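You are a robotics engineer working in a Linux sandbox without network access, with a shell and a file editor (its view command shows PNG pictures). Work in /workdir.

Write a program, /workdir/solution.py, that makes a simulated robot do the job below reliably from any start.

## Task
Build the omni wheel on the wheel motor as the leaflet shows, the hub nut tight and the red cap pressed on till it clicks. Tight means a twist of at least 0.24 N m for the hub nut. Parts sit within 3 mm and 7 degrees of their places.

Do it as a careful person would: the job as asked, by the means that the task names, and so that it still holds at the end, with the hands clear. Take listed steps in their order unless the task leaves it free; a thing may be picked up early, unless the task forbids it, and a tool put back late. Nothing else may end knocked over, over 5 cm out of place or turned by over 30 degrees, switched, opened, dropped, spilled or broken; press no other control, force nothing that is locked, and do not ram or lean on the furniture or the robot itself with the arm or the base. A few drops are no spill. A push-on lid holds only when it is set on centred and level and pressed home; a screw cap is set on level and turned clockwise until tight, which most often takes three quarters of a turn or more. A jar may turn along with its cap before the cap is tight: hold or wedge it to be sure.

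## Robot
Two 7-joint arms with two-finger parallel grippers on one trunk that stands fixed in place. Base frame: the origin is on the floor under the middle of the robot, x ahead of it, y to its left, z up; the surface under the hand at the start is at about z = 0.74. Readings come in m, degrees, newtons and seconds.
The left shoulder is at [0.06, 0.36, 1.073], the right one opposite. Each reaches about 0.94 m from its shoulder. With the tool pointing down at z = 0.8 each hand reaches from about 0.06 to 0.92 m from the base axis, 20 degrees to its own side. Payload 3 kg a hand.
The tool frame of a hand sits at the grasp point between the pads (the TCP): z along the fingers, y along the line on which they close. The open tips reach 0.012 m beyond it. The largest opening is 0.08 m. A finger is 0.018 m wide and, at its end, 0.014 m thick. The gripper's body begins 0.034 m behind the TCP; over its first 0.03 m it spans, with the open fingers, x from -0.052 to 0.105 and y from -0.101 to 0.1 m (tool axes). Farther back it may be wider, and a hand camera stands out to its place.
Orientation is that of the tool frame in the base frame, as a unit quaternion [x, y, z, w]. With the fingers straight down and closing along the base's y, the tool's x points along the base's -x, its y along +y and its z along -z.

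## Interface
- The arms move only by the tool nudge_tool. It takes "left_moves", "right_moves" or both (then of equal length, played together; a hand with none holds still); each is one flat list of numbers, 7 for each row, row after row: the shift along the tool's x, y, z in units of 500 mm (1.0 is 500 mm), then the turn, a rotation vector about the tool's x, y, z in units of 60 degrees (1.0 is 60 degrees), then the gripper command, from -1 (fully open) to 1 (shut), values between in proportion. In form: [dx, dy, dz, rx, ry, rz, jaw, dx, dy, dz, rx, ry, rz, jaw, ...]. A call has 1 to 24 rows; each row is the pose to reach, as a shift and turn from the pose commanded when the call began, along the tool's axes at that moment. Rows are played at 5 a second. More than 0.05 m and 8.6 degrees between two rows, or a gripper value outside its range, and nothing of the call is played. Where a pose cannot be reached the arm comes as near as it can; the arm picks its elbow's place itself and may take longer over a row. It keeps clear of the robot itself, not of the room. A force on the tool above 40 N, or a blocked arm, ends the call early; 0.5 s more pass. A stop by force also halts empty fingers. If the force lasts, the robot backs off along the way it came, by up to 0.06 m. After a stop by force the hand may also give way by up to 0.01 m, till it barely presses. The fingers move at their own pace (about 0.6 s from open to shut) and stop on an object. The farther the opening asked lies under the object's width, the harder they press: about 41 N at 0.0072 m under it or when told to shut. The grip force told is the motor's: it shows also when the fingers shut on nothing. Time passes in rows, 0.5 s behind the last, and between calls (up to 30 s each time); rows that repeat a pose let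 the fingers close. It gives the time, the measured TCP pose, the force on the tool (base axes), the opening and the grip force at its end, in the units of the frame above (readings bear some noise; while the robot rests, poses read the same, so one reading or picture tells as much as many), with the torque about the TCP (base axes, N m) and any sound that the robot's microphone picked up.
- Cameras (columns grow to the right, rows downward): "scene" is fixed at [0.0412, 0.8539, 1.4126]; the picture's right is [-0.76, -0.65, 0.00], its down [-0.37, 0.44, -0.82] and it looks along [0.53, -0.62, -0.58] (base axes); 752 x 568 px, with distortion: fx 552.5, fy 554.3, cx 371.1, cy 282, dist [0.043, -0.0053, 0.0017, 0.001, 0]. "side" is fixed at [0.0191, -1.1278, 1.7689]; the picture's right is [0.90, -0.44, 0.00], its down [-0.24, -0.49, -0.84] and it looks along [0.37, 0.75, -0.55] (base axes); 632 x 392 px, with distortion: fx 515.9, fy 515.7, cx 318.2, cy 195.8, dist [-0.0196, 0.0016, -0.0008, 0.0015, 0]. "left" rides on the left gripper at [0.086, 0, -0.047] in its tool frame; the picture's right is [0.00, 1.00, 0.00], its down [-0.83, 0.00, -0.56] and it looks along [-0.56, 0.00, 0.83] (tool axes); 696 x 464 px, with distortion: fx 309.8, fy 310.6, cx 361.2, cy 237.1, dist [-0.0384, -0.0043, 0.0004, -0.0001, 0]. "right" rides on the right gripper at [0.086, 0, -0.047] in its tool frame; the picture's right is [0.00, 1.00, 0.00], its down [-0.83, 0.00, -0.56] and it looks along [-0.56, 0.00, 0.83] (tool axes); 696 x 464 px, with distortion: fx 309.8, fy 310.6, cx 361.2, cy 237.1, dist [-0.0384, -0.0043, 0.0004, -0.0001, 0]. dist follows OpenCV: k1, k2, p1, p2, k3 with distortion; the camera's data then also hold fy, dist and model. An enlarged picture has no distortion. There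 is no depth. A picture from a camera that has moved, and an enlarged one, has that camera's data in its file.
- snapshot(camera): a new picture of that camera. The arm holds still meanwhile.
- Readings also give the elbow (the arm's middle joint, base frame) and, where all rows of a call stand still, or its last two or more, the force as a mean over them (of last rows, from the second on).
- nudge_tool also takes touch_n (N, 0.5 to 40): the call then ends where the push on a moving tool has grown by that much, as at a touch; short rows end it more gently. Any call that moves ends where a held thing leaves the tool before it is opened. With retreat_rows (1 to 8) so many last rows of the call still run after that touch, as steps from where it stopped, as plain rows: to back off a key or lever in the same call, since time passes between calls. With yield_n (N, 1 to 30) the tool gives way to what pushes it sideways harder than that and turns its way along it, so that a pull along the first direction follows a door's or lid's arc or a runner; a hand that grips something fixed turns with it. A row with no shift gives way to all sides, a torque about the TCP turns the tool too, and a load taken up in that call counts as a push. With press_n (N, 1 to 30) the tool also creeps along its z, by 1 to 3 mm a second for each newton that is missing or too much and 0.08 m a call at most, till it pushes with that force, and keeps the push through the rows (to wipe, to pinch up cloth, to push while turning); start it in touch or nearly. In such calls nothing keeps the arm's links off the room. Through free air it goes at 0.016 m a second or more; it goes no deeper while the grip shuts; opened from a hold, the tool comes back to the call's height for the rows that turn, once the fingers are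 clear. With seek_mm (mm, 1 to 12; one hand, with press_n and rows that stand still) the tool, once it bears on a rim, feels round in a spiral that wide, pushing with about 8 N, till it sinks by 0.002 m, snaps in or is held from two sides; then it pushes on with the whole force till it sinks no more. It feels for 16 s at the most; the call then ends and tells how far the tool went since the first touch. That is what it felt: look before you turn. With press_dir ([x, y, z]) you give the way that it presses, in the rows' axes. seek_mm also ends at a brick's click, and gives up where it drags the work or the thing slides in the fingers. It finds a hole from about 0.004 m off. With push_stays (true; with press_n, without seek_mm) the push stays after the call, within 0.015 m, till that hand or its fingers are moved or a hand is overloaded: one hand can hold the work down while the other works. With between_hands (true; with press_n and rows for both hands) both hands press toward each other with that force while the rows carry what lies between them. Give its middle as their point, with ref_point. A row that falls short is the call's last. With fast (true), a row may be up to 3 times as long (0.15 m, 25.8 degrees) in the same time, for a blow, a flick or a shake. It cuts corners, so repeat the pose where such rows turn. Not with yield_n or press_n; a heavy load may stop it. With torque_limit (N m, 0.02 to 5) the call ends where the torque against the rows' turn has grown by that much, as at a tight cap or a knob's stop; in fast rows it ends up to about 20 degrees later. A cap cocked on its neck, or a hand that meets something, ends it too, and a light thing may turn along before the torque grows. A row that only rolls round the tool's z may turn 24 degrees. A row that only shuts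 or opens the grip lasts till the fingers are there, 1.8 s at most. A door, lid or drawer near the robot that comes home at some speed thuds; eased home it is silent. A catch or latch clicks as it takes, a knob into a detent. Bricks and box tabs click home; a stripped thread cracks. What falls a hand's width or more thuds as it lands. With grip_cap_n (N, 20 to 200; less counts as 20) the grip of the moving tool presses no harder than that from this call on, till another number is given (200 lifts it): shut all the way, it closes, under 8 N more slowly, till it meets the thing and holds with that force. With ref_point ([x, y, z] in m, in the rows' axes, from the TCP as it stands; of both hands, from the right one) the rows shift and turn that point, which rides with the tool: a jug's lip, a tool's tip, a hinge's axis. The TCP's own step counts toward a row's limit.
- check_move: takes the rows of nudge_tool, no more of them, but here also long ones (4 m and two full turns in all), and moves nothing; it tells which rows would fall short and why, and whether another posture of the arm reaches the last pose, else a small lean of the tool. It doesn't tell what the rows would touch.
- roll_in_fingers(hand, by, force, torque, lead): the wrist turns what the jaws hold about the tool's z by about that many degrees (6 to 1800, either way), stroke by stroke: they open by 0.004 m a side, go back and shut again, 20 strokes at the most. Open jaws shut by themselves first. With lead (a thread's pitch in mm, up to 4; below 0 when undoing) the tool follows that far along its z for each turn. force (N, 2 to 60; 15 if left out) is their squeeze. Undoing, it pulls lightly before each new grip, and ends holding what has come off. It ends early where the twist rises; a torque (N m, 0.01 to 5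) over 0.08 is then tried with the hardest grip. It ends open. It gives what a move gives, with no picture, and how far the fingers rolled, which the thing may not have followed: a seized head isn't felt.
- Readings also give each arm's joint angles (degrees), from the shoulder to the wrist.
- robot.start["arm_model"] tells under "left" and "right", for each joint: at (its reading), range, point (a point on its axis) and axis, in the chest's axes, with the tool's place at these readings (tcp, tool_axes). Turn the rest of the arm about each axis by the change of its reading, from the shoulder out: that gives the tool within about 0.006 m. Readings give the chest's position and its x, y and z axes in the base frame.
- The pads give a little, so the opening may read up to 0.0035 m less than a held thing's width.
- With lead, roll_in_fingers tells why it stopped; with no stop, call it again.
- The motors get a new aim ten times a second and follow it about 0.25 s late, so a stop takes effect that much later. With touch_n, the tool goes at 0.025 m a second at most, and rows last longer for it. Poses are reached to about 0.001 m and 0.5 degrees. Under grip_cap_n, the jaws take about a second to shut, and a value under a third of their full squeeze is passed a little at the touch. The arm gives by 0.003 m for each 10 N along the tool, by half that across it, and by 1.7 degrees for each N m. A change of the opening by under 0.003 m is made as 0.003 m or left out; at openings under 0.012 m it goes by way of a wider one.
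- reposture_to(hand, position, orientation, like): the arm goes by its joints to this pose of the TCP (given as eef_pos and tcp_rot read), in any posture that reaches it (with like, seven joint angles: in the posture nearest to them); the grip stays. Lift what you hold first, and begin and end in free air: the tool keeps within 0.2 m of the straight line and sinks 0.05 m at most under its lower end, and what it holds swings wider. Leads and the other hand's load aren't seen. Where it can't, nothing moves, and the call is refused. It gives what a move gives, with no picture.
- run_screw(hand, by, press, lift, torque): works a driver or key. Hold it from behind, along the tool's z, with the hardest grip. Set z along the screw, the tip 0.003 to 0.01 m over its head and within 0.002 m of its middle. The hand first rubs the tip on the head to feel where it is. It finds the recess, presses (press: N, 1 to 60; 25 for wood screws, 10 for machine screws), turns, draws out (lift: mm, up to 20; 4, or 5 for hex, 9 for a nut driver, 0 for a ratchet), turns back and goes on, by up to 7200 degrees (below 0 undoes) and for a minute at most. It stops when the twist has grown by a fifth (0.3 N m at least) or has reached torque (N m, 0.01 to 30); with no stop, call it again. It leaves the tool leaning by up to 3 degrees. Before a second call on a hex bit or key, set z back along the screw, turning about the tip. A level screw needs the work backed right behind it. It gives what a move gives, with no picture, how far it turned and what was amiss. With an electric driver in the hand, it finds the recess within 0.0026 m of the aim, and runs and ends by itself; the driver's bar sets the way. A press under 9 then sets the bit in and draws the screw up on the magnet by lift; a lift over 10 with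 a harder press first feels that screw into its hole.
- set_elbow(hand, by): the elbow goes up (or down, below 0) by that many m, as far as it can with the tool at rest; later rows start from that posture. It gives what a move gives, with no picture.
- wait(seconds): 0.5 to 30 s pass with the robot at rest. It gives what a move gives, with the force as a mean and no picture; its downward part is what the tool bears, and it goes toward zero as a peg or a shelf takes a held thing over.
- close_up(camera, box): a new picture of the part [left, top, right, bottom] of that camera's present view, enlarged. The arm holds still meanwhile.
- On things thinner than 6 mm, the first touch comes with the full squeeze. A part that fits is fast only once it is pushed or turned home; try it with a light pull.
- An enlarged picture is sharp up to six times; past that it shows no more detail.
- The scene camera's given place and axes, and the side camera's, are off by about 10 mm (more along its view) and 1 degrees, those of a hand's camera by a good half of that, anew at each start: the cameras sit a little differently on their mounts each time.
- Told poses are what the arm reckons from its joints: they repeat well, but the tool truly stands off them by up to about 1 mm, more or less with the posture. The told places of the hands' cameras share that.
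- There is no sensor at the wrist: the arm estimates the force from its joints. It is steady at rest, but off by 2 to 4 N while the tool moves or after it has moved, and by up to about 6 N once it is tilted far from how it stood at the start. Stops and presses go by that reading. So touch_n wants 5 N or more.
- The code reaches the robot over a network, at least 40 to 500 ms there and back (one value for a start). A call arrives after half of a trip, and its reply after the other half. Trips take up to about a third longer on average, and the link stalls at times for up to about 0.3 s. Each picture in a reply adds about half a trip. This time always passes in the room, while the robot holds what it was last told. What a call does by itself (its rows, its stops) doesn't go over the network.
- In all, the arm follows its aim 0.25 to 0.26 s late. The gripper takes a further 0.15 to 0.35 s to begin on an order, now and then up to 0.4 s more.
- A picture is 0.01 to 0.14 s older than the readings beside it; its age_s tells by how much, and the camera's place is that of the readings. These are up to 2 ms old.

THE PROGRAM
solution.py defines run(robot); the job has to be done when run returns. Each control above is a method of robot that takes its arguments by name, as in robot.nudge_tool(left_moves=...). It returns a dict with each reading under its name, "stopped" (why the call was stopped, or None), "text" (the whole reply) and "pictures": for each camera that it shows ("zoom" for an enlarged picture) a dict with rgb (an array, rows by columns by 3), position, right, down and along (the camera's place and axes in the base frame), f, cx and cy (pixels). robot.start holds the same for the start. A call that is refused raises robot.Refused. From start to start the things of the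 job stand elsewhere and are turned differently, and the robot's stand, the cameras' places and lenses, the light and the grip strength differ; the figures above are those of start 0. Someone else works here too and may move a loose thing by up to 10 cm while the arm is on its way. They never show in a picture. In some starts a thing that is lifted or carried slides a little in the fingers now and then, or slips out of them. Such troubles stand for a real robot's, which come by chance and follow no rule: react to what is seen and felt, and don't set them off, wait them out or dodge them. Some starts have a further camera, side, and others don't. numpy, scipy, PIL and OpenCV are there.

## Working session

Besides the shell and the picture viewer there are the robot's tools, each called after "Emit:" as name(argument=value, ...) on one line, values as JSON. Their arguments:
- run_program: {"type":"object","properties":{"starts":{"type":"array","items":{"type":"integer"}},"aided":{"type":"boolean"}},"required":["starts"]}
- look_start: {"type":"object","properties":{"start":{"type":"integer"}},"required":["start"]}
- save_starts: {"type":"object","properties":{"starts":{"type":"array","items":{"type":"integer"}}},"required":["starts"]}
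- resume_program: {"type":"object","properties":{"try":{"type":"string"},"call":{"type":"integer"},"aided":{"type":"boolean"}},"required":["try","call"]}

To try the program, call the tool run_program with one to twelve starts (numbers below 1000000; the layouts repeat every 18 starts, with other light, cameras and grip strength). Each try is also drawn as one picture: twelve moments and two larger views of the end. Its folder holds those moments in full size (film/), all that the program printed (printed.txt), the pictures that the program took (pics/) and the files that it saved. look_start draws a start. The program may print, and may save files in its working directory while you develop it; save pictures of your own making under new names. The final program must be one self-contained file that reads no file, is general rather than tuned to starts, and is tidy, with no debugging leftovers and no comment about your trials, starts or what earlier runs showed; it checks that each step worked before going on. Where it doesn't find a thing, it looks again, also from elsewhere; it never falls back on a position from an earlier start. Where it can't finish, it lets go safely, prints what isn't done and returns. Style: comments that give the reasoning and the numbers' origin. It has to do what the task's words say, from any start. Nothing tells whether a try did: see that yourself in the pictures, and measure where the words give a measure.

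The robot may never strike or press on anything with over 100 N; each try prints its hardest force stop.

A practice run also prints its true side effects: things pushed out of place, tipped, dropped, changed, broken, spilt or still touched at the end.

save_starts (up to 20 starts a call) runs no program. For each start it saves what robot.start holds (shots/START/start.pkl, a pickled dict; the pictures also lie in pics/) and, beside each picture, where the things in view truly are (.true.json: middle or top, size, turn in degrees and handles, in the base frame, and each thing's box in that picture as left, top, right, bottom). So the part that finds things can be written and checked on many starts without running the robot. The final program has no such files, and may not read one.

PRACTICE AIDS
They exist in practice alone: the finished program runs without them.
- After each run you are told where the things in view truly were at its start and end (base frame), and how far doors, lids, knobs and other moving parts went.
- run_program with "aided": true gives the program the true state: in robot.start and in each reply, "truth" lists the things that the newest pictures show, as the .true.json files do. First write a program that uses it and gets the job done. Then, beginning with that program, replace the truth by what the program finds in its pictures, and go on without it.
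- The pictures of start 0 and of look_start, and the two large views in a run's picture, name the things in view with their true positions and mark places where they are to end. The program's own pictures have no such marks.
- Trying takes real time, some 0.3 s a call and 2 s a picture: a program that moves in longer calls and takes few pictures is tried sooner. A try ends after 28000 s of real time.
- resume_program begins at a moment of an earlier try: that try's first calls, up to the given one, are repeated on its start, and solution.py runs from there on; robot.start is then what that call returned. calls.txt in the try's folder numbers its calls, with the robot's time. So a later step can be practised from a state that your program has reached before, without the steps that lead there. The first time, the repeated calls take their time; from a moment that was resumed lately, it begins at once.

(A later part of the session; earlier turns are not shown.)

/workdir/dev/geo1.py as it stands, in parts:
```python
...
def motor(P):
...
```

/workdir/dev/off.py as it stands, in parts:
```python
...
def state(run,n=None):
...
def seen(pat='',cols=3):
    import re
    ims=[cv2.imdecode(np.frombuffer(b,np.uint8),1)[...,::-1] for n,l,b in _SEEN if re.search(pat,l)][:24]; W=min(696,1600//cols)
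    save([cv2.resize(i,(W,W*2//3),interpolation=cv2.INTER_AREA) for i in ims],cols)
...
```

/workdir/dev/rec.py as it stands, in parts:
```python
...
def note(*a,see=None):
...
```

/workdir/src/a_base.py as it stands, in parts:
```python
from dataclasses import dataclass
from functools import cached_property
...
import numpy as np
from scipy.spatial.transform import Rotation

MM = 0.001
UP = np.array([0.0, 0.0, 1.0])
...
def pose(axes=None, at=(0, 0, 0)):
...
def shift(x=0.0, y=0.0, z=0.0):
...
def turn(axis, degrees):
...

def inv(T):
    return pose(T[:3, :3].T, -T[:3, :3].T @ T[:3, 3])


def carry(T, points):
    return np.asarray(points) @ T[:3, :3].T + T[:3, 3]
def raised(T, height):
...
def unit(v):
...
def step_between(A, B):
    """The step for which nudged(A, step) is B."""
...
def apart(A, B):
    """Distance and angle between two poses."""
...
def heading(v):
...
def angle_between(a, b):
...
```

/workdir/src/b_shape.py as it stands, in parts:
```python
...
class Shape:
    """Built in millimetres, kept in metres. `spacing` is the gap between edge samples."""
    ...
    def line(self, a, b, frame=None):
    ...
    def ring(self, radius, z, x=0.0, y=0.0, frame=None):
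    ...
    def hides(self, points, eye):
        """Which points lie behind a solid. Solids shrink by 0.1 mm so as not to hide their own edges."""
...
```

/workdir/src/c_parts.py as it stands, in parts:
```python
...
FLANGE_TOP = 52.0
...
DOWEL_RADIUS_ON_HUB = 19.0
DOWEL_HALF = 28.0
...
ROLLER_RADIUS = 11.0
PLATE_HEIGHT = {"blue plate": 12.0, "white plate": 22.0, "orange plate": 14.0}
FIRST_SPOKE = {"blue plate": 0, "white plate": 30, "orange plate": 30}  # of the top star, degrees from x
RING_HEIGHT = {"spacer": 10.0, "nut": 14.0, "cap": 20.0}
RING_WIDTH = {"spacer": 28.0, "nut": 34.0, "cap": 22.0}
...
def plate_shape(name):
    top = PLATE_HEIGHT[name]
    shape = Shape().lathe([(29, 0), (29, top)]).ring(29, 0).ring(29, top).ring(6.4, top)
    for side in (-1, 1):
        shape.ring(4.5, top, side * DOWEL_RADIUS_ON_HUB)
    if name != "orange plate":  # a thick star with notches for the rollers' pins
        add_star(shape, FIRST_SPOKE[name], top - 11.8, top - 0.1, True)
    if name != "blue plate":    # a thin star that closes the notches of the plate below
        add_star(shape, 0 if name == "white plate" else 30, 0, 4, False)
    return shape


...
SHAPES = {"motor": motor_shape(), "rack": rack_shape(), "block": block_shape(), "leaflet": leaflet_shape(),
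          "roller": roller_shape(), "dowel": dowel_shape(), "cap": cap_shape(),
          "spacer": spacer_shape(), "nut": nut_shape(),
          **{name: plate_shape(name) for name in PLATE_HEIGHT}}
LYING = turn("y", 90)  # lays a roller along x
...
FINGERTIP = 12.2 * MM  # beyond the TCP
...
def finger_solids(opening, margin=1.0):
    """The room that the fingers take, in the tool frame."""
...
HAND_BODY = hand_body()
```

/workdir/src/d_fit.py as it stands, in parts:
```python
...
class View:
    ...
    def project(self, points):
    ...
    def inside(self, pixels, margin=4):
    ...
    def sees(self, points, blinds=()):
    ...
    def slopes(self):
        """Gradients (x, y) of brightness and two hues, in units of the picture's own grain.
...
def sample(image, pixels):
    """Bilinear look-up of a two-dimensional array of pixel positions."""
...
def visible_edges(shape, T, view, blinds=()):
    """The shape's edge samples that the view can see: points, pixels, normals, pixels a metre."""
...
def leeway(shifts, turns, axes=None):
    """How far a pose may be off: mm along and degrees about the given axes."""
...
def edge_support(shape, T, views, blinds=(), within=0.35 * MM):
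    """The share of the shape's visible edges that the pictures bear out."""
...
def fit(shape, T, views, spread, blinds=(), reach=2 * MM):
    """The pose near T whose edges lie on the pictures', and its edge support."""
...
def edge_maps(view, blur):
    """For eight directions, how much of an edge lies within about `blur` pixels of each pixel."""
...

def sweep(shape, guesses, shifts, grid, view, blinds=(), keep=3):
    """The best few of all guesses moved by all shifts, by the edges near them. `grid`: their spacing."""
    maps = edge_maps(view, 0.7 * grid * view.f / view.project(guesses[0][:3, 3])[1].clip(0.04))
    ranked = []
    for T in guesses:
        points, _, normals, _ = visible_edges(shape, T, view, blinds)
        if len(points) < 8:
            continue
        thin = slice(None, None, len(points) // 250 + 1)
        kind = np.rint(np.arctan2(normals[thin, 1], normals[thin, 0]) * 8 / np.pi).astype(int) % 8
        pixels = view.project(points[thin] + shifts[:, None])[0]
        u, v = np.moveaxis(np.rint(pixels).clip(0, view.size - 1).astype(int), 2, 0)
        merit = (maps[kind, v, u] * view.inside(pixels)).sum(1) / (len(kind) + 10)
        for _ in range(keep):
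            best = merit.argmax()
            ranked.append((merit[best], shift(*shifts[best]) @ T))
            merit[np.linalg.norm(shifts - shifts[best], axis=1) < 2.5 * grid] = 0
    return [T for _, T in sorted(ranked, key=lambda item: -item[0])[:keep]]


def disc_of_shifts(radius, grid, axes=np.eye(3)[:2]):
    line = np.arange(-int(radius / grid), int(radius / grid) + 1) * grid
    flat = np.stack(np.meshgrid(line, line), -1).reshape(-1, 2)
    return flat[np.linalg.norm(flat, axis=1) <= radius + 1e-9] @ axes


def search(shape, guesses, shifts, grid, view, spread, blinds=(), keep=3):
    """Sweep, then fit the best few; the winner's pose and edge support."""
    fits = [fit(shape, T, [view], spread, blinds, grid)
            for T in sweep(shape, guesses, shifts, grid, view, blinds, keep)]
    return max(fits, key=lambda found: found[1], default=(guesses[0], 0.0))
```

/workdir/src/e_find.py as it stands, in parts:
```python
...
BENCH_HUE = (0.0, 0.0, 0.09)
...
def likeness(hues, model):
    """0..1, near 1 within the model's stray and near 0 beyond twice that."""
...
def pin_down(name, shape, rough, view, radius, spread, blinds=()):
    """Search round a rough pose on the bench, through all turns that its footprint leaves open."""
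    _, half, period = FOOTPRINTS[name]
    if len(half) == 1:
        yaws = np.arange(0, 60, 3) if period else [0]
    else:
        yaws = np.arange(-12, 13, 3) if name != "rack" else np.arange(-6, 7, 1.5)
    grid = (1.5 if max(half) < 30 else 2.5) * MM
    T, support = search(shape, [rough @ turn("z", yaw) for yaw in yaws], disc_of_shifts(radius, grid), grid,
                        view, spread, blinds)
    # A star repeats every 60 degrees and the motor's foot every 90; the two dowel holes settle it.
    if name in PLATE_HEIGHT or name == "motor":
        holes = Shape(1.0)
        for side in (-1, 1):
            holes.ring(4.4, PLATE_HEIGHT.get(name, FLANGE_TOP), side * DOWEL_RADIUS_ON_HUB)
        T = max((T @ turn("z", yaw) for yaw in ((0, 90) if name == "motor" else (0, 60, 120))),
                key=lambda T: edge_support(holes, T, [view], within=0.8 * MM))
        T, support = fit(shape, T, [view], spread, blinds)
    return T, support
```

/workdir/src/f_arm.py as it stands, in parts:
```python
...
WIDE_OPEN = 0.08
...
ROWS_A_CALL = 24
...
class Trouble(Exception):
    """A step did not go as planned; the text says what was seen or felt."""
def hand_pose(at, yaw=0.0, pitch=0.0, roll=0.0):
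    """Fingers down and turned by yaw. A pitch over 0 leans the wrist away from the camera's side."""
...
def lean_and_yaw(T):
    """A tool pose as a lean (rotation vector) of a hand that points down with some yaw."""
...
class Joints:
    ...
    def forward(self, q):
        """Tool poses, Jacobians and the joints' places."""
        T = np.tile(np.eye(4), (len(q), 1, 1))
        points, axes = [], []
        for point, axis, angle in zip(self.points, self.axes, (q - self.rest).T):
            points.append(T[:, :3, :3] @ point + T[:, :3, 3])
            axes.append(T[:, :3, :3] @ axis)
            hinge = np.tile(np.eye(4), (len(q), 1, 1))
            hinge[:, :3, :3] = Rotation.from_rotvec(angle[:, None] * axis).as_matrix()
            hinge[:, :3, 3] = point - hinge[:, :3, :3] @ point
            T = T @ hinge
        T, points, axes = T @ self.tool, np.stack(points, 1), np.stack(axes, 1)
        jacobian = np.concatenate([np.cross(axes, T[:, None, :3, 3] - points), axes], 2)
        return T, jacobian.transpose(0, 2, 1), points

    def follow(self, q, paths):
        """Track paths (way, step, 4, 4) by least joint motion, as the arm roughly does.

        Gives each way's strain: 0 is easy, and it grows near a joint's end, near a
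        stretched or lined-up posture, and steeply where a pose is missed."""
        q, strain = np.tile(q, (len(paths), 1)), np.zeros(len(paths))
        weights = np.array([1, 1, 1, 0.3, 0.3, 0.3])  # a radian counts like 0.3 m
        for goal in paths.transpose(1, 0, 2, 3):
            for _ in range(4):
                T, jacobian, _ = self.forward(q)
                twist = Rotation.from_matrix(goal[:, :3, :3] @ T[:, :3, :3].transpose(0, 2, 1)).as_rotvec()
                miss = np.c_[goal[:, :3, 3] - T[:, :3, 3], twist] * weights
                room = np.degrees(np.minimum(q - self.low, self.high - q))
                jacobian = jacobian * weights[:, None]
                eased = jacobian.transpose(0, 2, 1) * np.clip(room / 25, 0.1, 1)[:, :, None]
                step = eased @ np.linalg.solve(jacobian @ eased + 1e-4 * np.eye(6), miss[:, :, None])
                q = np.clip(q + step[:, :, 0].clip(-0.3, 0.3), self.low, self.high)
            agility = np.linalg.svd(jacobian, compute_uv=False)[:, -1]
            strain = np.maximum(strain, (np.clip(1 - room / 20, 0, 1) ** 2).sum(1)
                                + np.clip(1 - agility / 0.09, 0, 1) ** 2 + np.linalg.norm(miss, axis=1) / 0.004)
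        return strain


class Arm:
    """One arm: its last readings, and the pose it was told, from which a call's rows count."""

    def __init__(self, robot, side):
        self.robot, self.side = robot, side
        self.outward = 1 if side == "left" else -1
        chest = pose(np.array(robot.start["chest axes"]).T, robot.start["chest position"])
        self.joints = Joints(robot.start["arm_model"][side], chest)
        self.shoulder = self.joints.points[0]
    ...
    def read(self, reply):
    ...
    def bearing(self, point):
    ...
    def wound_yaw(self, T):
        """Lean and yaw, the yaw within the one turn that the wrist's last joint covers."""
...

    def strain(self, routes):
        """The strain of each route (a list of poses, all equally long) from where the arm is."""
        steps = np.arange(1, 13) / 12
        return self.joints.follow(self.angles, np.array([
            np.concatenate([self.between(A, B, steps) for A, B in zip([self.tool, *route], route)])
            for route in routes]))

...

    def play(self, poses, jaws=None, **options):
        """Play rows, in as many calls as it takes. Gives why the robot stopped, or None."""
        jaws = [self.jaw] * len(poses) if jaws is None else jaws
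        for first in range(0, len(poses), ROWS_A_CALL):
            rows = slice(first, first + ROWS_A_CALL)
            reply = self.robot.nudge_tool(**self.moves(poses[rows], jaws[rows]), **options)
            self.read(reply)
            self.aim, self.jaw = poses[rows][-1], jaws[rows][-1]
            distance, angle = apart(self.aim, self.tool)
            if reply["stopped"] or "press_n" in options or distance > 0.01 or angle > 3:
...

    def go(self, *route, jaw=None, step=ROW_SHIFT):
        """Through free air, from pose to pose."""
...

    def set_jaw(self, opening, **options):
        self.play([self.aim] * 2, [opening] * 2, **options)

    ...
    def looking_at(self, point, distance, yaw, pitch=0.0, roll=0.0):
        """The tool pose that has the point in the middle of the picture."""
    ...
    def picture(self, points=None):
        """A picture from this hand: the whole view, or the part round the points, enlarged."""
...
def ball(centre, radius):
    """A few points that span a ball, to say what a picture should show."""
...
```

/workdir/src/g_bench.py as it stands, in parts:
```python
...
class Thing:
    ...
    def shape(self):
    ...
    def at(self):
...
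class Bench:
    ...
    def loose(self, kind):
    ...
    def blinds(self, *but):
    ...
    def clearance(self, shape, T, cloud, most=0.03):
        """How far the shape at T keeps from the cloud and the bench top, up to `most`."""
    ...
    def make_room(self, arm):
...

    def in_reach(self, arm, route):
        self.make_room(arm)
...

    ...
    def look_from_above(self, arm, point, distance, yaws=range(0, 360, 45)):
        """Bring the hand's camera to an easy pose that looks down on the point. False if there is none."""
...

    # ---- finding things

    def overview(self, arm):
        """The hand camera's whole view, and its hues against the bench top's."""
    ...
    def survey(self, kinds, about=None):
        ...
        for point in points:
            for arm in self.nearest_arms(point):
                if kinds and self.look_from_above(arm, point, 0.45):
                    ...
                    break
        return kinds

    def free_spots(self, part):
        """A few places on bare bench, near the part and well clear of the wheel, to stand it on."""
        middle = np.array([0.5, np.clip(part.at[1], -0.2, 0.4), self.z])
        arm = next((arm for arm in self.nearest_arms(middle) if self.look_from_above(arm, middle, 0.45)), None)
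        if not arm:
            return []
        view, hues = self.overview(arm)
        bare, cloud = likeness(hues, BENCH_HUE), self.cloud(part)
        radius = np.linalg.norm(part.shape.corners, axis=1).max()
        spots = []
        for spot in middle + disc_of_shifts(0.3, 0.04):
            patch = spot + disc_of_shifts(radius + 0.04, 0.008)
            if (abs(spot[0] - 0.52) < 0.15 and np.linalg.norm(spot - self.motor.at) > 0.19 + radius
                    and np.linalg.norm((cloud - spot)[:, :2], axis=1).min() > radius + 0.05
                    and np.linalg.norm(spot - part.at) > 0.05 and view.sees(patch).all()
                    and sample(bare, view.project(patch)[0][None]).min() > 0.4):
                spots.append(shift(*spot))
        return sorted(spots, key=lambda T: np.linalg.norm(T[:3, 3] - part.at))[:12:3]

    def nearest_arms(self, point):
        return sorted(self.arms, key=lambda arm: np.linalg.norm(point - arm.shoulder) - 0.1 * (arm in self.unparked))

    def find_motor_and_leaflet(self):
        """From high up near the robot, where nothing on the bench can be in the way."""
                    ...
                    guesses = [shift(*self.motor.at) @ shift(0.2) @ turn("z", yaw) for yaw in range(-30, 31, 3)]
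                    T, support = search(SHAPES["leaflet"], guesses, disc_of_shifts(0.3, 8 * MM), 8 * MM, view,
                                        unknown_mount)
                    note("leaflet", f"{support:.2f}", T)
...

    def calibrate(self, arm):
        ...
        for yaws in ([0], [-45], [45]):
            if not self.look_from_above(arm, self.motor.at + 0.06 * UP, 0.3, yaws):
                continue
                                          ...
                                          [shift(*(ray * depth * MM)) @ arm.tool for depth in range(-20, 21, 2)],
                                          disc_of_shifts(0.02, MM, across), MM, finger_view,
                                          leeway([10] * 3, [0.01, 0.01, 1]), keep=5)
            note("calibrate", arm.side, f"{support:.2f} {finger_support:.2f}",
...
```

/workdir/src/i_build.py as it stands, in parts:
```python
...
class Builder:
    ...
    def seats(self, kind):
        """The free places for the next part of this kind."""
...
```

```bash
cd /workdir; cat > dev/ed.py <<'E'
def sub(p,old,new):
    p='/workdir/src/'+p; s=open(p).read(); assert s.count(old)==1,(p,old,s.count(old)); open(p,'w').write(s.replace(old,new))
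def between(p,a,b,new):
    p='/workdir/src/'+p; s=open(p).read(); assert s.count(a)==1,(a,s.count(a)); i=s.index(a); j=s.index(b,i+1) if b else len(s); open(p,'w').write(s[:i]+new+s[j:])
E
python3 - <<'E'
exec(open('/workdir/dev/ed.py').read())
sub('a_base.py','''def inv(T):
    return pose(T[:3, :3].T, -T[:3, :3].T @ T[:3, 3])


''','')
sub('a_base.py','from scipy.spatial','from numpy.linalg import inv\nfrom scipy.spatial')
between('f_arm.py','    def follow(self, q, paths):','class Arm:','''    def solve(self, goals, q):
        """Postures for the tool poses, by least joint motion from q, and their strain.

        A strain of 0 is easy. It grows near a joint's end, near a stretched or
        lined-up posture, and steeply where the pose is missed."""
        weights = np.array([1, 1, 1, 0.3, 0.3, 0.3])  # a radian counts like 0.3 m
        for _ in range(25):
            q = np.clip(q, self.low, self.high)
            T, jacobian = self.forward(q)
            twist = Rotation.from_matrix(goals[:, :3, :3] @ T[:, :3, :3].transpose(0, 2, 1)).as_rotvec()
            miss = np.c_[goals[:, :3, 3] - T[:, :3, 3], twist] * weights
            room = np.degrees(np.minimum(q - self.low, self.high - q))
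            jacobian = jacobian * weights[:, None]
            eased = jacobian.transpose(0, 2, 1) * np.clip(room / 40, 0.1, 1)[:, :, None] ** 2
            q = q + (eased @ np.linalg.solve(jacobian @ eased + 1e-4 * np.eye(6), miss[:, :, None]))[:, :, 0].clip(-0.2, 0.2)
        agility = np.linalg.svd(jacobian, compute_uv=False)[:, -1]
        return q, ((np.clip(1 - room / 20, 0, 1) ** 2).sum(1) + np.clip(1 - agility / 0.09, 0, 1) ** 2
                   + np.linalg.norm(miss, axis=1) / 0.004)


''')
sub('f_arm.py','"""Tool poses, Jacobians and the joints\' places."""','"""Tool poses and Jacobians."""')
sub('f_arm.py','return T, jacobian.transpose(0, 2, 1), points','return T, jacobian.transpose(0, 2, 1)')
between('f_arm.py','    def strain(self, routes):','    def play(','''    def postures(self, poses):
        """Joint angles and strain for each pose, sought from the plain posture with the elbow up."""
        plain = [[-self.outward * self.bearing(T[:3, 3]), 30, 0, 100, 0, 50,
                  self.outward * (self.wound_yaw(T)[1] - self.bearing(T[:3, 3]))] for T in poses]
        return self.joints.solve(np.array(poses), np.radians(plain))

    def moves(self, poses, jaws):
        rows, spin = [], np.zeros(3)
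        for T, jaw in zip(poses, jaws):
            step = step_between(np.eye(4), inv(self.aim) @ T)
            # Past half a turn, the rotation vector has to grow on and not jump to the other side.
            spin = min(step[3:], step[3:] - 2 * np.pi * unit(step[3:]), key=lambda v: np.linalg.norm(v - spin))
            rows += [*(step[:3] / 0.5), *(np.degrees(spin) / 60), np.clip(1 - 2 * jaw / WIDE_OPEN, -1, 1)]
        return {f"{self.side}_moves": [float(number) for number in rows]}

    def out_of_reach(self, route):
        """The robot's own verdict: the first pose of the route that it can't get to, or None."""
        each = ROWS_A_CALL // len(route)
        poses = [T for A, B in zip([self.aim, *route], route)
                 for T in self.between(A, B, np.arange(1, each + 1) / each)]
        try:
            verdict = self.robot.check_move(**self.moves(poses, [self.jaw] * len(poses)))["text"]
        except self.robot.Refused:
            return route[-1]
        short = re.search(r"fall short: row (\\d+)", verdict)
        if short:
            note("  short", verdict[:5], verdict[verdict.find("("):][:150])
        return route[(int(short[1]) - 1) // each] if short else None

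''')
sub('a_base.py','from dataclasses','import re\nfrom dataclasses')
sub('f_arm.py','''    def set_jaw(self''','''    def straighten(self):
        """Go back to the plain posture where the elbow has wandered round. Wants much free air."""
        plain = self.postures([self.aim])[0][0]
        if np.degrees(np.abs(self.angles - plain)).max() > 70:
            note("straighten", self.side, np.degrees(self.angles).round())
            with suppress(self.robot.Refused):
                self.read(self.robot.reposture_to(
                    hand=self.side, position=self.aim[:3, 3].tolist(), like=np.degrees(plain).tolist(),
                    orientation=Rotation.from_matrix(self.aim[:3, :3]).as_quat().tolist()))
                self.aim = self.tool
            note("  now", np.degrees(self.angles).round())

    def set_jaw(self''')
sub('a_base.py','from dataclasses','from contextlib import suppress\nfrom dataclasses')

between('g_bench.py','    def in_reach(self, arm, route):','    # ---- finding things','''    def out_of_reach(self, arm, route):
        self.make_room(arm)
        return arm.out_of_reach(route)

    def travel(self, arm, goal, jaw=None):
        route = self.route(arm, goal)
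        if self.out_of_reach(arm, route) is not None:
            self.park(arm)
            route = self.route(arm, goal)
            if self.out_of_reach(arm, route) is not None:
                raise Trouble(f"the {arm.side} arm can't get there")
        self.unparked = [arm]
        arm.go(*route, jaw=jaw)

    def park(self, arm):
        """Beside its own shoulder, out of the other arm's way and high above the bench."""
        rest = hand_pose((arm.shoulder[0] + 0.3, arm.shoulder[1] + 0.19 * arm.outward, self.z + 0.36), 20 * arm.outward)
        arm.go(*self.route(arm, rest))
        arm.straighten()
        self.unparked = [other for other in self.unparked if other is not arm]

    def look_at(self, point, distance, yaws=range(0, 360, 45), pitches=(-15, 0, 20), arms=None, dislike=lambda eye: 0):
        """Bring a hand's camera to an easy pose that looks down on the point. Gives that arm, or None."""
        cloud, choices = self.cloud(), []
        for arm in arms or self.arms:
            poses = [arm.looking_at(point, distance, arm.bearing(point) + yaw, pitch) for yaw in yaws for pitch in pitches]
            for T, strain in zip(poses, arm.postures(poses)[1]):
                if strain < 1 and self.clearance(HAND_BODY, T, cloud, 0.07) > 0.06:
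                    eye = (T @ arm.mount)[:3, 3]
                    choices.append((strain + apart(arm.tool, T)[1] / 400 + angle_between(eye - point, UP) / 100 + dislike(eye)
                                    + np.linalg.norm(point - arm.shoulder) + 0.1 * (arm not in self.unparked), arm, T))
        for _, arm, T in sorted(choices, key=lambda choice: choice[0])[:6]:
            if self.out_of_reach(arm, self.route(arm, T)) is None:
                self.unparked = [arm]
                arm.go(*self.route(arm, T), jaw=None if arm.load else WIDE_OPEN)
                return arm
        return None

''')
between('g_bench.py','''            for arm in self.nearest_arms(point):''','        return kinds','''            arm = self.look_at(point, 0.45) if kinds else None
            if arm:
                view, hues = self.overview(arm)
                kinds = [kind for kind in kinds if not self.spot(arm, kind, view, hues)]
''')
between('g_bench.py','    def free_spots(self, part):','    def find_motor_and_leaflet','''    def free_spots(self, part):
        """A few places on bare bench, well clear of the wheel and handy for both arms."""
        handy = np.array([0.45, 0.0, self.z])
        radius, cloud, spots = np.linalg.norm(part.shape.corners, axis=1).max(), self.cloud(part), []
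        for sideways in (0.05, 0.35, -0.3):
            arm = self.look_at(handy + (0.03, sideways, 0), 0.45, yaws=(-45, 0, 45)) if len(spots) < 2 else None
            if not arm:
                continue
            view, hues = self.overview(arm)
            bare = likeness(hues, BENCH_HUE)
            for spot in sorted(handy + disc_of_shifts(0.55, 0.02), key=lambda spot: np.linalg.norm(spot - handy)):
                patch = spot + disc_of_shifts(radius + 0.04, 0.008)
                if (0.38 < spot[0] < 0.7 and np.linalg.norm(spot - self.motor.at) > 0.17 + radius
                        and all(np.linalg.norm(spot - other) > 0.07 for other in (part.at, *spots))
                        and np.linalg.norm((cloud - spot)[:, :2], axis=1).min() > radius + 0.045
                        and view.sees(patch).all() and sample(bare, view.project(patch)[0][None]).min() > 0.4):
                    spots.append(spot)
        return spots[:4]

''')
sub('g_bench.py','if not self.look_from_above(arm, self.motor.at + 0.06 * UP, 0.3, yaws):','if not self.look_at(self.motor.at + 0.06 * UP, 0.3, yaws, arms=[arm]):')
E
cat > src/h_plan.py <<'E'


# --------------------------------------------------------------------------
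# Choosing the hand and the grip
# --------------------------------------------------------------------------

@dataclass
class Grip:
    tool: np.ndarray  # in the part's frame
    width: float
    opening: float
    cost: float = 0.0
    builds: bool = True  # if not, it only serves to shift the part to a handier place


def tips_at(frame, pitch=0.0):
    """The tool pose whose lowest finger corner is level with the frame's origin, the pads over it."""
    sin, cos = np.sin(np.radians(pitch)), np.cos(np.radians(pitch))
    return frame @ hand_pose((3 * MM * sin, 0, FINGERTIP * cos + 8.8 * MM * abs(sin)), pitch=pitch)


def grips_for(kind):
    """At a pitch over 54 degrees the hand's plug box would meet the bench, under -24 its camera."""
    level = inv(LYING)
    if kind == "roller":
        # By the rubber's end faces, just above the pins. The palm then lies along the wheel's rim,
        # clear of the shaft, and the fingers centre the roller in its gap.
        by_ends = level @ shift(z=2.8 * MM) @ turn("z", 90)
        return ([Grip(tips_at(by_ends, pitch), 36 * MM, 46 * MM, abs(pitch) / 40, pitch == 0) for pitch in (0, -20, 30, 50)]
                + [Grip(tips_at(level @ shift(z=-7 * MM), pitch), 22 * MM, 29 * MM, pitch / 40, False) for pitch in (0, 30, 50)])
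    if kind == "dowel":
        # The hand leans, or its palm would come down on the shaft.
        return ([Grip(tips_at(shift(side * 4.8 * MM, 0, (DOWEL_HALF - 19) * MM), side * 16), 8 * MM, 26 * MM, cost)
                 for side, cost in ((1, 0), (-1, 0.8))]
                + [Grip(tips_at(level @ shift(along * MM, 0, -3.3 * MM), pitch), 8 * MM, 20 * MM, 1.5, pitch > 0)
                   for along, pitch in ((DOWEL_HALF - 10, 50), (0, 0))])
    if kind in PLATE_HEIGHT:
        # By a spoke's neck, the hub on the camera's side: the shaft then rises in front of the palm.
        low = 0.6 if kind == "orange plate" else PLATE_HEIGHT[kind] - 10.5
        return [Grip(tips_at(turn("z", FIRST_SPOKE[kind] + spoke) @ shift(38.4 * MM, 0, low * MM) @ turn("z", yaw)),
                     9 * MM, 15 * MM, builds=yaw == 0) for spoke in (0, 60, 120) for yaw in (0, 180)]
    low, width = {"spacer": 1.5, "nut": 1.5, "cap": 4}[kind], RING_WIDTH[kind] * MM
    # The grip at -40 degrees is for a part that lies on its side.
    return [Grip(tips_at(shift(-3 * MM * (pitch < 0), 0, low * MM), pitch), width, width + 14 * MM, abs(pitch) / 40)
            for pitch in (0, 25, 40, 51, -40)]


def symmetries(kind):
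    """The turns after which the part looks the same."""
    if kind == "roller":
        return [np.eye(4), turn("x", 180)]
    spins = [turn("z", yaw) for yaw in range(0, 360, 180 if kind in PLATE_HEIGHT else 15)]
    if kind in ("dowel", "spacer"):
        return spins + [shift(z=RING_HEIGHT.get(kind, 0) * MM) @ turn("x", 180) @ spin for spin in spins]
    return spins


@dataclass
class Plan:
    arm: Arm
    part: Thing
    grip: Grip
    pick: np.ndarray  # the tool's pose in the part's frame, with the symmetry that suits
    goal: np.ndarray  # the pose that the part, as gripped, is to get
    cost: float


def backed_off(T, distance):
    """As straight up as the pads' plane allows."""
    return shift(*(distance * unit(UP - T[2, 1] * T[:3, 1]))) @ T


def crowding(bench, T, opening, cloud):
    """The cost of a hand coming down to T: infinite where it would touch, 0 with a centimetre to spare."""
    if T[2, 2] > -0.45 or abs(T[2, 1]) > 0.75:
        return np.inf
    solids = finger_solids(opening, 0)
    above_tips = cloud[cloud[:, 2] > carry(T, solids.corners)[:, 2].min() + 2 * MM]
    fingers = bench.clearance(solids, backed_off(T, 2 * MM), above_tips, 2 * MM)
    if fingers < 0.3 * MM:
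        return np.inf
    body = min(bench.clearance(HAND_BODY, backed_off(T, height), cloud, 0.012) for height in (0, 0.025, 0.05, 0.08))
    if body < 2.5 * MM:
        return np.inf
    return (1 - body / 0.012) ** 2 + (1 - fingers / (2 * MM)) ** 2 + abs(T[2, 1])


def in_line_with_shaft(bench, T):
    """The hand's camera can't tell a dowel from the shaft behind it, nor see one behind the shaft."""
    return abs(carry(inv(T), bench.motor.at)[1]) < 9 * MM


def reach_costs(arm, poses):
    """What it costs the arm to be at each pose, and how far its wrist is wound there."""
    strain = arm.postures(poses)[1]
    wound = np.array([arm.wound_yaw(T)[1] - arm.bearing(T[:3, 3]) + 45 * arm.outward for T in poses]) / 200
    return np.where(strain < 1.6, 1.5 * strain + 0.3 * wound ** 2, np.inf), wound


def options(bench, parts, goals, building=True):
    """All ways for either hand to bring one of the parts to one of the goals, the easiest first."""
    kind, plans = parts[0].kind, []
    clouds = {part: bench.cloud(part) for part in parts}
    for grip in grips_for(kind):
        if building and not grip.builds:
            continue
        picks = [(crowding(bench, part.pose @ S @ grip.tool, grip.opening, clouds[part]), part, S @ grip.tool)
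                 for part in parts for S in symmetries(kind)]
        picks = [pick for pick in picks if pick[0] < np.inf]
        places = [(crowding(bench, goal @ S @ grip.tool, grip.width + 5 * MM, clouds[parts[0]])
                   + (kind == "dowel" and in_line_with_shaft(bench, goal @ S @ grip.tool)), goal @ S)
                  for goal in goals for S in symmetries(kind) if picks]
        places = [place for place in places if place[0] < np.inf]
        for arm in bench.arms if places else []:
            starts = zip(picks, *reach_costs(arm, [part.pose @ pick for _, part, pick in picks]))
            ends = list(zip(places, *reach_costs(arm, [goal @ grip.tool for _, goal in places])))
            for (first, part, pick), reach, wound in starts:
                # Each hand takes from its own end of the rack, which leaves the other what it can reach.
                # But rollers near the motor go first, since the growing wheel shuts them in.
                first += (grip.cost + reach + 0.4 * (arm not in bench.unparked) + 1.5 * np.linalg.norm(part.at - arm.shoulder)
                          - 40 * (part.holder is not None) * max(0.19 - np.linalg.norm(part.at - bench.motor.at), 0))
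                plans += [Plan(arm, part, grip, pick, goal, first + second + there + 0.3 * abs(wound - wound_there))
                          for (second, goal), there, wound_there in ends if first + there < np.inf]
    return sorted(plans, key=lambda plan: plan.cost)


def first_in_reach(bench, plans):
    """The first of the plans that the robot itself agrees to, or None."""
    for _ in range(12):
        if not plans:
            break
        plan = plans[0]
        pick, place = plan.part.pose @ plan.pick, plan.goal @ plan.grip.tool
        missed = bench.out_of_reach(plan.arm, [raised(pick, 0.12), pick, raised(pick, 0.16), raised(place, 0.1), place])
        if missed is None:
            note("plan", plan.part.kind, plan.arm.side, f"cost {plan.cost:.2f} of {len(plans)}",
                 *(f"{lean_and_yaw(T)[1]:.0f}/{angle_between(T[:3, 2], -UP):.0f}" for T in (pick, place)))
            return plan
        plans = [other for other in plans if other.arm is not plan.arm or not any(
            np.linalg.norm((T - missed)[:2, 3]) < 0.03 and np.linalg.norm((T - missed)[:3, :3]) < 0.4
            for T in (other.part.pose @ other.pick, other.goal @ other.grip.tool))]
    return None
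E
cat > dev/t.py <<'E'
exec(open('/workdir/dev/off.py').read())
for run,n,kind in [('016_start1',346,'roller'),('016_start2',355,'roller'),('016_start4',342,'roller'),('016_start5',341,'roller'),('016_start5',112,'roller'),('016_start0',87,'dowel'),('016_start7',33,'cap'),('016_start3',199,'roller'),('016_start0',87,'orange plate'),('016_start4',87,'orange plate'),('016_start0',87,'spacer')]:
    b=state(run,n); t=time.time(); P=options(b.bench,b.bench.loose(kind),b.seats(kind))
    print(run,kind,len(P),'%.1fs'%(time.time()-t),[(p.arm.side,round(float(p.cost),1),p.part.at[:2].round(2).tolist(),round(lean_and_yaw(p.goal@p.grip.tool)[1])) for p in P[:3]])
E
python3 dev/t.py
```

```text
016_start1 roller 8 0.1s [('right', 0.5, [0.63, -0.18], -31), ('right', 1.3, [0.63, -0.22], -31), ('right', 1.5, [0.63, -0.22], -31)]
016_start2 roller 4 0.1s [('left', 2.0, [0.59, -0.17], 150), ('right', 3.2, [0.59, -0.17], 150), ('left', 3.6, [0.59, -0.17], 150)]
016_start4 roller 8 0.1s [('right', 1.6, [0.71, -0.35], -149), ('right', 1.6, [0.7, -0.27], -149), ('right', 2.0, [0.71, -0.35], -149)]
016_start5 roller 0 0.0s []
016_start5 roller 276 0.1s [('right', -1.9, [0.59, -0.06], 60), ('right', -1.8, [0.59, -0.06], 120), ('right', -1.7, [0.59, -0.06], 0)]
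016_start0 dowel 77 0.3s [('left', 2.9, [0.82, -0.05], -60), ('left', 2.9, [0.82, -0.05], -60), ('left', 3.0, [0.82, -0.05], -45)]
016_start7 cap 0 0.6s []
016_start3 roller 84 0.1s [('right', 1.1, [0.56, -0.14], 0), ('right', 1.4, [0.56, -0.14], -60), ('right', 1.4, [0.51, -0.23], 0)]
016_start0 orange plate 2 0.2s [('left', 3.5, [0.88, 0.51], 180), ('left', 3.7, [0.88, 0.51], 0)]
016_start4 orange plate 0 0.1s []
016_start0 spacer 267 0.6s [('right', 2.6, [0.79, -0.16], -150), ('right', 2.6, [0.79, -0.16], -150), ('right', 2.6, [0.79, -0.16], -165)]
```

```bash
cd /workdir; python3 - <<'E'
exec(open('/workdir/dev/ed.py').read())
between('h_plan.py','''        low = 0.6 if kind''','def symmetries','''        # The finger has to fit between hub (radius 29) and head (46); a leaning one reaches farther.
        thin, top = kind == "orange plate", PLATE_HEIGHT[kind]
        holds = [(38.4, 0.6 if thin else top - 10.5, yaw, 0) for yaw in (0, 180)]
        holds.append((41, 0.6, 0, 20) if thin else (39.4, top - 6, 0, 25))
        return [Grip(tips_at(turn("z", FIRST_SPOKE[kind] + spoke) @ shift(out * MM, 0, low * MM) @ turn("z", yaw), pitch),
                     9 * MM, 15 * MM, pitch / 20, yaw == 0) for spoke in (0, 60, 120) for out, low, yaw, pitch in holds]
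    low, width = {"spacer": 1.5, "nut": 1.5, "cap": 4}[kind], RING_WIDTH[kind] * MM
    # The grip at -40 degrees is for a part that lies on its side.
    return [Grip(tips_at(shift(-3 * MM * (pitch == -40), 0, low * MM), pitch), width, width + 14 * MM, abs(pitch) / 40)
            for pitch in (0, 12, 25, 40, 51, -18, -40)]


''')
between('d_fit.py','def sweep(','def disc_of_shifts','''def sweep(shape, guesses, shifts, grid, views, blinds=(), keep=3):
    """The best few of all guesses moved by all shifts, by the edges near them. `grid`: their spacing."""
    maps = [edge_maps(view, 0.7 * grid * view.f / view.project(guesses[0][:3, 3])[1].clip(0.04)) for view in views]
    ranked = []
    for T in guesses:
        merit = np.zeros(len(shifts))
        for view, edges in zip(views, maps):
            points, _, normals, _ = visible_edges(shape, T, view, blinds)
            thin = slice(None, None, len(points) // 250 + 1)
            kind = np.rint(np.arctan2(normals[thin, 1], normals[thin, 0]) * 8 / np.pi).astype(int) % 8
            pixels = view.project(points[thin] + shifts[:, None])[0]
            u, v = np.moveaxis(np.rint(pixels).clip(0, view.size - 1).astype(int), 2, 0)
            merit += (edges[kind, v, u] * view.inside(pixels)).sum(1) / (len(kind) + 10)
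        for _ in range(keep):
            best = merit.argmax()
            if merit[best] > 0:
                ranked.append((merit[best], shift(*shifts[best]) @ T))
            merit[np.linalg.norm(shifts - shifts[best], axis=1) < 2.5 * grid] = 0
    return [T for _, T in sorted(ranked, key=lambda item: -item[0])[:keep]]


''')
between('d_fit.py','def search(',None,'''def search(shape, guesses, shifts, grid, views, spread, blinds=(), keep=3):
    """Sweep, then fit the best few; the winner's pose and edge support."""
    fits = [fit(shape, T, views, spread, blinds, grid) for T in sweep(shape, guesses, shifts, grid, views, blinds, keep)]
    return max(fits, key=lambda found: found[1], default=(guesses[0], 0.0))


def without_edges_of(things, view):
    """A copy of the view in which only those edges are left that the known things don't account for."""
    gx, gy = view.slopes()
    direction = np.arctan2(2 * (gx * gy).sum(2), (gx * gx - gy * gy).sum(2))
    known = np.zeros((8, *direction.shape), np.uint8)
    for shape, T in things:
        _, pixels, normals, scale = visible_edges(shape, T, view, things)
        for pixel, (nx, ny), per_mm in zip(pixels, normals, scale * MM):
            ends = np.rint(pixel + np.outer([-0.5, 0.5], [ny, -nx]) * shape.spacing * per_mm).astype(int).tolist()
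            cv2.line(known[round(np.arctan2(ny, nx) * 8 / np.pi) % 8], *map(tuple, ends), 1, int(2 * per_mm + 3))
    left = ~np.any([known[k] & (np.cos(direction - k * np.pi / 4) > 0.65) for k in range(8)], axis=0)
    view = copy(view)
    view._slopes = gx * left[..., None], gy * left[..., None]
    return view
''')
sub('a_base.py','from dataclasses','from copy import copy\nfrom dataclasses')
sub('e_find.py','view, spread, blinds)\n    # A star','[view], spread, blinds)\n    # A star')
between('e_find.py','    # A star repeats',None,'''    if name in PLATE_HEIGHT or name == "motor":
        T, support = fit(shape, turned_to_holes(name, T, [view]), [view], spread, blinds)
    return T, support


def turned_to_holes(name, T, views):
    """A star repeats every 60 degrees and the motor's foot every 90; the two dowel holes settle it."""
    holes = Shape(1.0)
    for side in (-1, 1):
        holes.ring(4.4, PLATE_HEIGHT.get(name, FLANGE_TOP) * (T[2, 2] > 0), side * DOWEL_RADIUS_ON_HUB)
    return max((T @ turn("z", yaw) for yaw in ((0, 90) if name == "motor" else (0, 60, 120))),
               key=lambda T: edge_support(holes, T, views, within=0.8 * MM))


# --------------------------------------------------------------------------
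# Finding a part by its edges, however it has come to lie
# --------------------------------------------------------------------------

def middle_of(kind):
    return UP * {**PLATE_HEIGHT, **RING_HEIGHT}.get(kind, 0) * MM / 2


def rests(kind):
    """The ways the part can lie on a level face, each with the turn after which it looks the same."""
    middle = middle_of(kind)
    radius = {"roller": ROLLER_RADIUS, "dowel": 4}.get(kind, RING_WIDTH.get(kind, 0) / 2)
    on_side = shift(z=radius * MM) @ LYING @ shift(*-middle)
    flipped = shift(*2 * middle) @ turn("x", 180)
    if kind in PLATE_HEIGHT:
        return [(np.eye(4), 60), (flipped, 60)]
    return {"roller": [(on_side, 180)], "dowel": [(on_side, 180), (shift(z=DOWEL_HALF * MM), 0)],
            "spacer": [(np.eye(4), 0), (on_side, 180)]}.get(kind, [(np.eye(4), 0), (flipped, 0), (on_side, 360)])


def attitudes(kind, rest, period, grid, tilts=(0,)):
    """The resting pose turned and tilted about the part's middle, in steps that move its rim by `grid`."""
    middle = carry(rest, middle_of(kind))
    step = np.degrees(1.3 * grid / np.linalg.norm(SHAPES[kind].corners - middle_of(kind), axis=1).max())
    return [shift(*middle) @ turn("z", yaw) @ turn("y", tilt) @ shift(*-middle) @ rest
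            for yaw in np.arange(0, max(period, 1), step) for tilt in (tilts if period > 90 else (0,))]


def examine(kind, rough, views, blinds):
    """The part's best pose near the first view's ray through a rough one, and its edge support."""
    middle, grid, fits = carry(rough, middle_of(kind)), 2.5 * MM, []
    ray = unit(middle - views[0].eye)
    depths = np.arange(-0.04, 0.041, grid if len(views) > 1 else 0.02)
    shifts = (disc_of_shifts(3 * grid, grid)[:, None] + depths[:, None] * ray).reshape(-1, 3)
    for rest, period in rests(kind):
        guesses = [shift(*(middle - carry(rest, middle_of(kind)))) @ T
                   for T in attitudes(kind, rest, period, grid, (0, -20, 20, -40, 40))]
        fits.append(search(SHAPES[kind], guesses, shifts, grid, views, leeway([5] * 3, [8] * 3), blinds))
    T, support = max(fits, key=lambda found: found[1])
    if kind in PLATE_HEIGHT:
        T = turned_to_holes(kind, T, views)
    T, support = fit(SHAPES[kind], T, views, leeway([3] * 3, [8] * 3), blinds, 4 * MM)
    if kind not in PLATE_HEIGHT:  # any spin about a round part's axis will do; the grips want x downward
        T = T @ turn("z", heading(-T[2, :2]))
    return T, support
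''')
sub('g_bench.py','8 * MM, view,\n','8 * MM, [view],\n')
sub('g_bench.py','MM, finger_view,\n','MM, [finger_view],\n')
sub('g_bench.py','''    def free_spots(self, part):''','''    def locate(self, kind, about, hunches=()):
        """Look for a part that fell near a point, then farther and farther off. Gives its pose or None."""
        about = np.r_[about[:2], self.z]
        others = [np.array([x, y, self.z]) for x in (0.42, 0.62, 0.82) for y in np.arange(-0.45, 0.7, 0.22)]
        eye = np.zeros(3)
        for point in [about] * 3 + sorted(others, key=lambda point: np.linalg.norm(point - about)):
            arm = self.look_at(point, 0.34, dislike=lambda new: 2 * (np.linalg.norm(new - eye) < 0.14))
            if not arm:
                continue
            view = without_edges_of(self.blinds(), arm.picture())
            eye, looks = view.eye, []
            for rough in [*hunches, *self.sightings(kind, point, view)]:
                zoom = self.enlarge(arm, kind, rough)
                T, support = examine(kind, rough, [zoom], self.blinds())
                note("  look", kind, f"{support:.2f}", T, see=(zoom, [(SHAPES[kind], T)]))
                looks.append((support, T, zoom))
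                if support > 0.7:
                    break
            hunches = ()
            for support, T, zoom in sorted(looks, key=lambda look: -look[0])[:2]:
                # A second picture from another side gives the depth and sorts out chance likenesses.
                arm = support > 0.35 and self.look_at(T[:3, 3], 0.26, dislike=lambda new: (
                    2 * (angle_between(new - T[:3, 3], eye - T[:3, 3]) < 20) + 3 * self.hidden(kind, T, new)))
                if arm:
                    second = self.enlarge(arm, kind, T)
                    T, support = examine(kind, T, [zoom, second], self.blinds())
                    note("  second", kind, f"{support:.2f}", T, see=(second, [(SHAPES[kind], T)]))
                    if support > 0.42 and carry(T, SHAPES[kind].cloud)[:, 2].min() > self.z - 4 * MM:
                        return T
        return None

    def hidden(self, kind, T, eye):
        """The share of a part that other things hide from this eye."""
        points = carry(T, SHAPES[kind].cloud[::8])
        return np.any([shape.hides(carry(inv(B), points), carry(inv(B), eye)) for shape, B in self.blinds()], axis=0).mean()

    def enlarge(self, arm, kind, T):
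        radius = np.linalg.norm(SHAPES[kind].corners, axis=1).max()
        return without_edges_of(self.blinds(), arm.picture(ball(T[:3, 3], radius + 0.022)))

    def sightings(self, kind, point, view, most=4):
        """Rough poses of the part round the point, on the bench or on top of something, the likeliest first."""
        grid = (5 if kind in PLATE_HEIGHT else 2.5) * MM
        shifts = disc_of_shifts(0.16, grid)
        cloud = self.cloud(*self.loose("leaflet")) - point
        cloud = cloud[np.abs(cloud[:, :2]).max(1) < 0.2]
        tops = np.zeros((81, 81), np.float32)  # of the known things, in cells of 5 mm
        np.maximum.at(tops, tuple(np.rint(cloud[:, :2].T / 0.005 + 40).astype(int)), cloud[:, 2])
        heights = cv2.dilate(tops, np.ones((3, 3), np.uint8))[tuple(np.rint(shifts[:, :2].T / 0.005 + 40).astype(int))]
        shifts = np.r_[shifts, (shifts + heights[:, None] * UP)[heights > 0.012]]
        guesses = [shift(*point) @ T for rest, period in rests(kind) for T in attitudes(kind, rest, period, 1.3 * grid)]
        found = []
        for T in sweep(SHAPES[kind], guesses, shifts[view.sees(point + shifts)], grid, [view], keep=60):
            if all(angle_between(T[:3, 3] - view.eye, other[:3, 3] - view.eye) > 3.5 for other in found):
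                found.append(T)
        return found[:most]

    def free_spots(self, part):''')
sub('c_parts.py','''.ring(29, top).ring(6.4, top)
    for side in (-1, 1):
        shape.ring(4.5, top, side * DOWEL_RADIUS_ON_HUB)
''','''.ring(29, top)
    for z in (0, top):
        shape.ring(6.4, z).ring(4.5, z, DOWEL_RADIUS_ON_HUB).ring(4.5, z, -DOWEL_RADIUS_ON_HUB)
''')
E
python3 dev/t.py | tail -5
```

```text
016_start7 cap 168 0.9s [('left', 2.0, [0.82, 0.05], -30), ('left', 2.0, [0.82, 0.05], -45), ('left', 2.0, [0.82, 0.05], -60)]
016_start3 roller 84 0.1s [('right', 1.1, [0.56, -0.14], 0), ('right', 1.4, [0.56, -0.14], -60), ('right', 1.4, [0.51, -0.23], 0)]
016_start0 orange plate 6 0.2s [('left', 3.0, [0.88, 0.51], 180), ('left', 3.5, [0.88, 0.51], 180), ('left', 3.5, [0.88, 0.51], 0)]
016_start4 orange plate 4 0.2s [('left', 3.0, [0.91, 0.34], 180), ('left', 3.5, [0.91, 0.34], 0), ('left', 5.0, [0.91, 0.34], -60)]
016_start0 spacer 351 0.9s [('right', 2.5, [0.79, -0.16], 45), ('right', 2.5, [0.79, -0.16], 45), ('right', 2.5, [0.79, -0.16], 45)]
```

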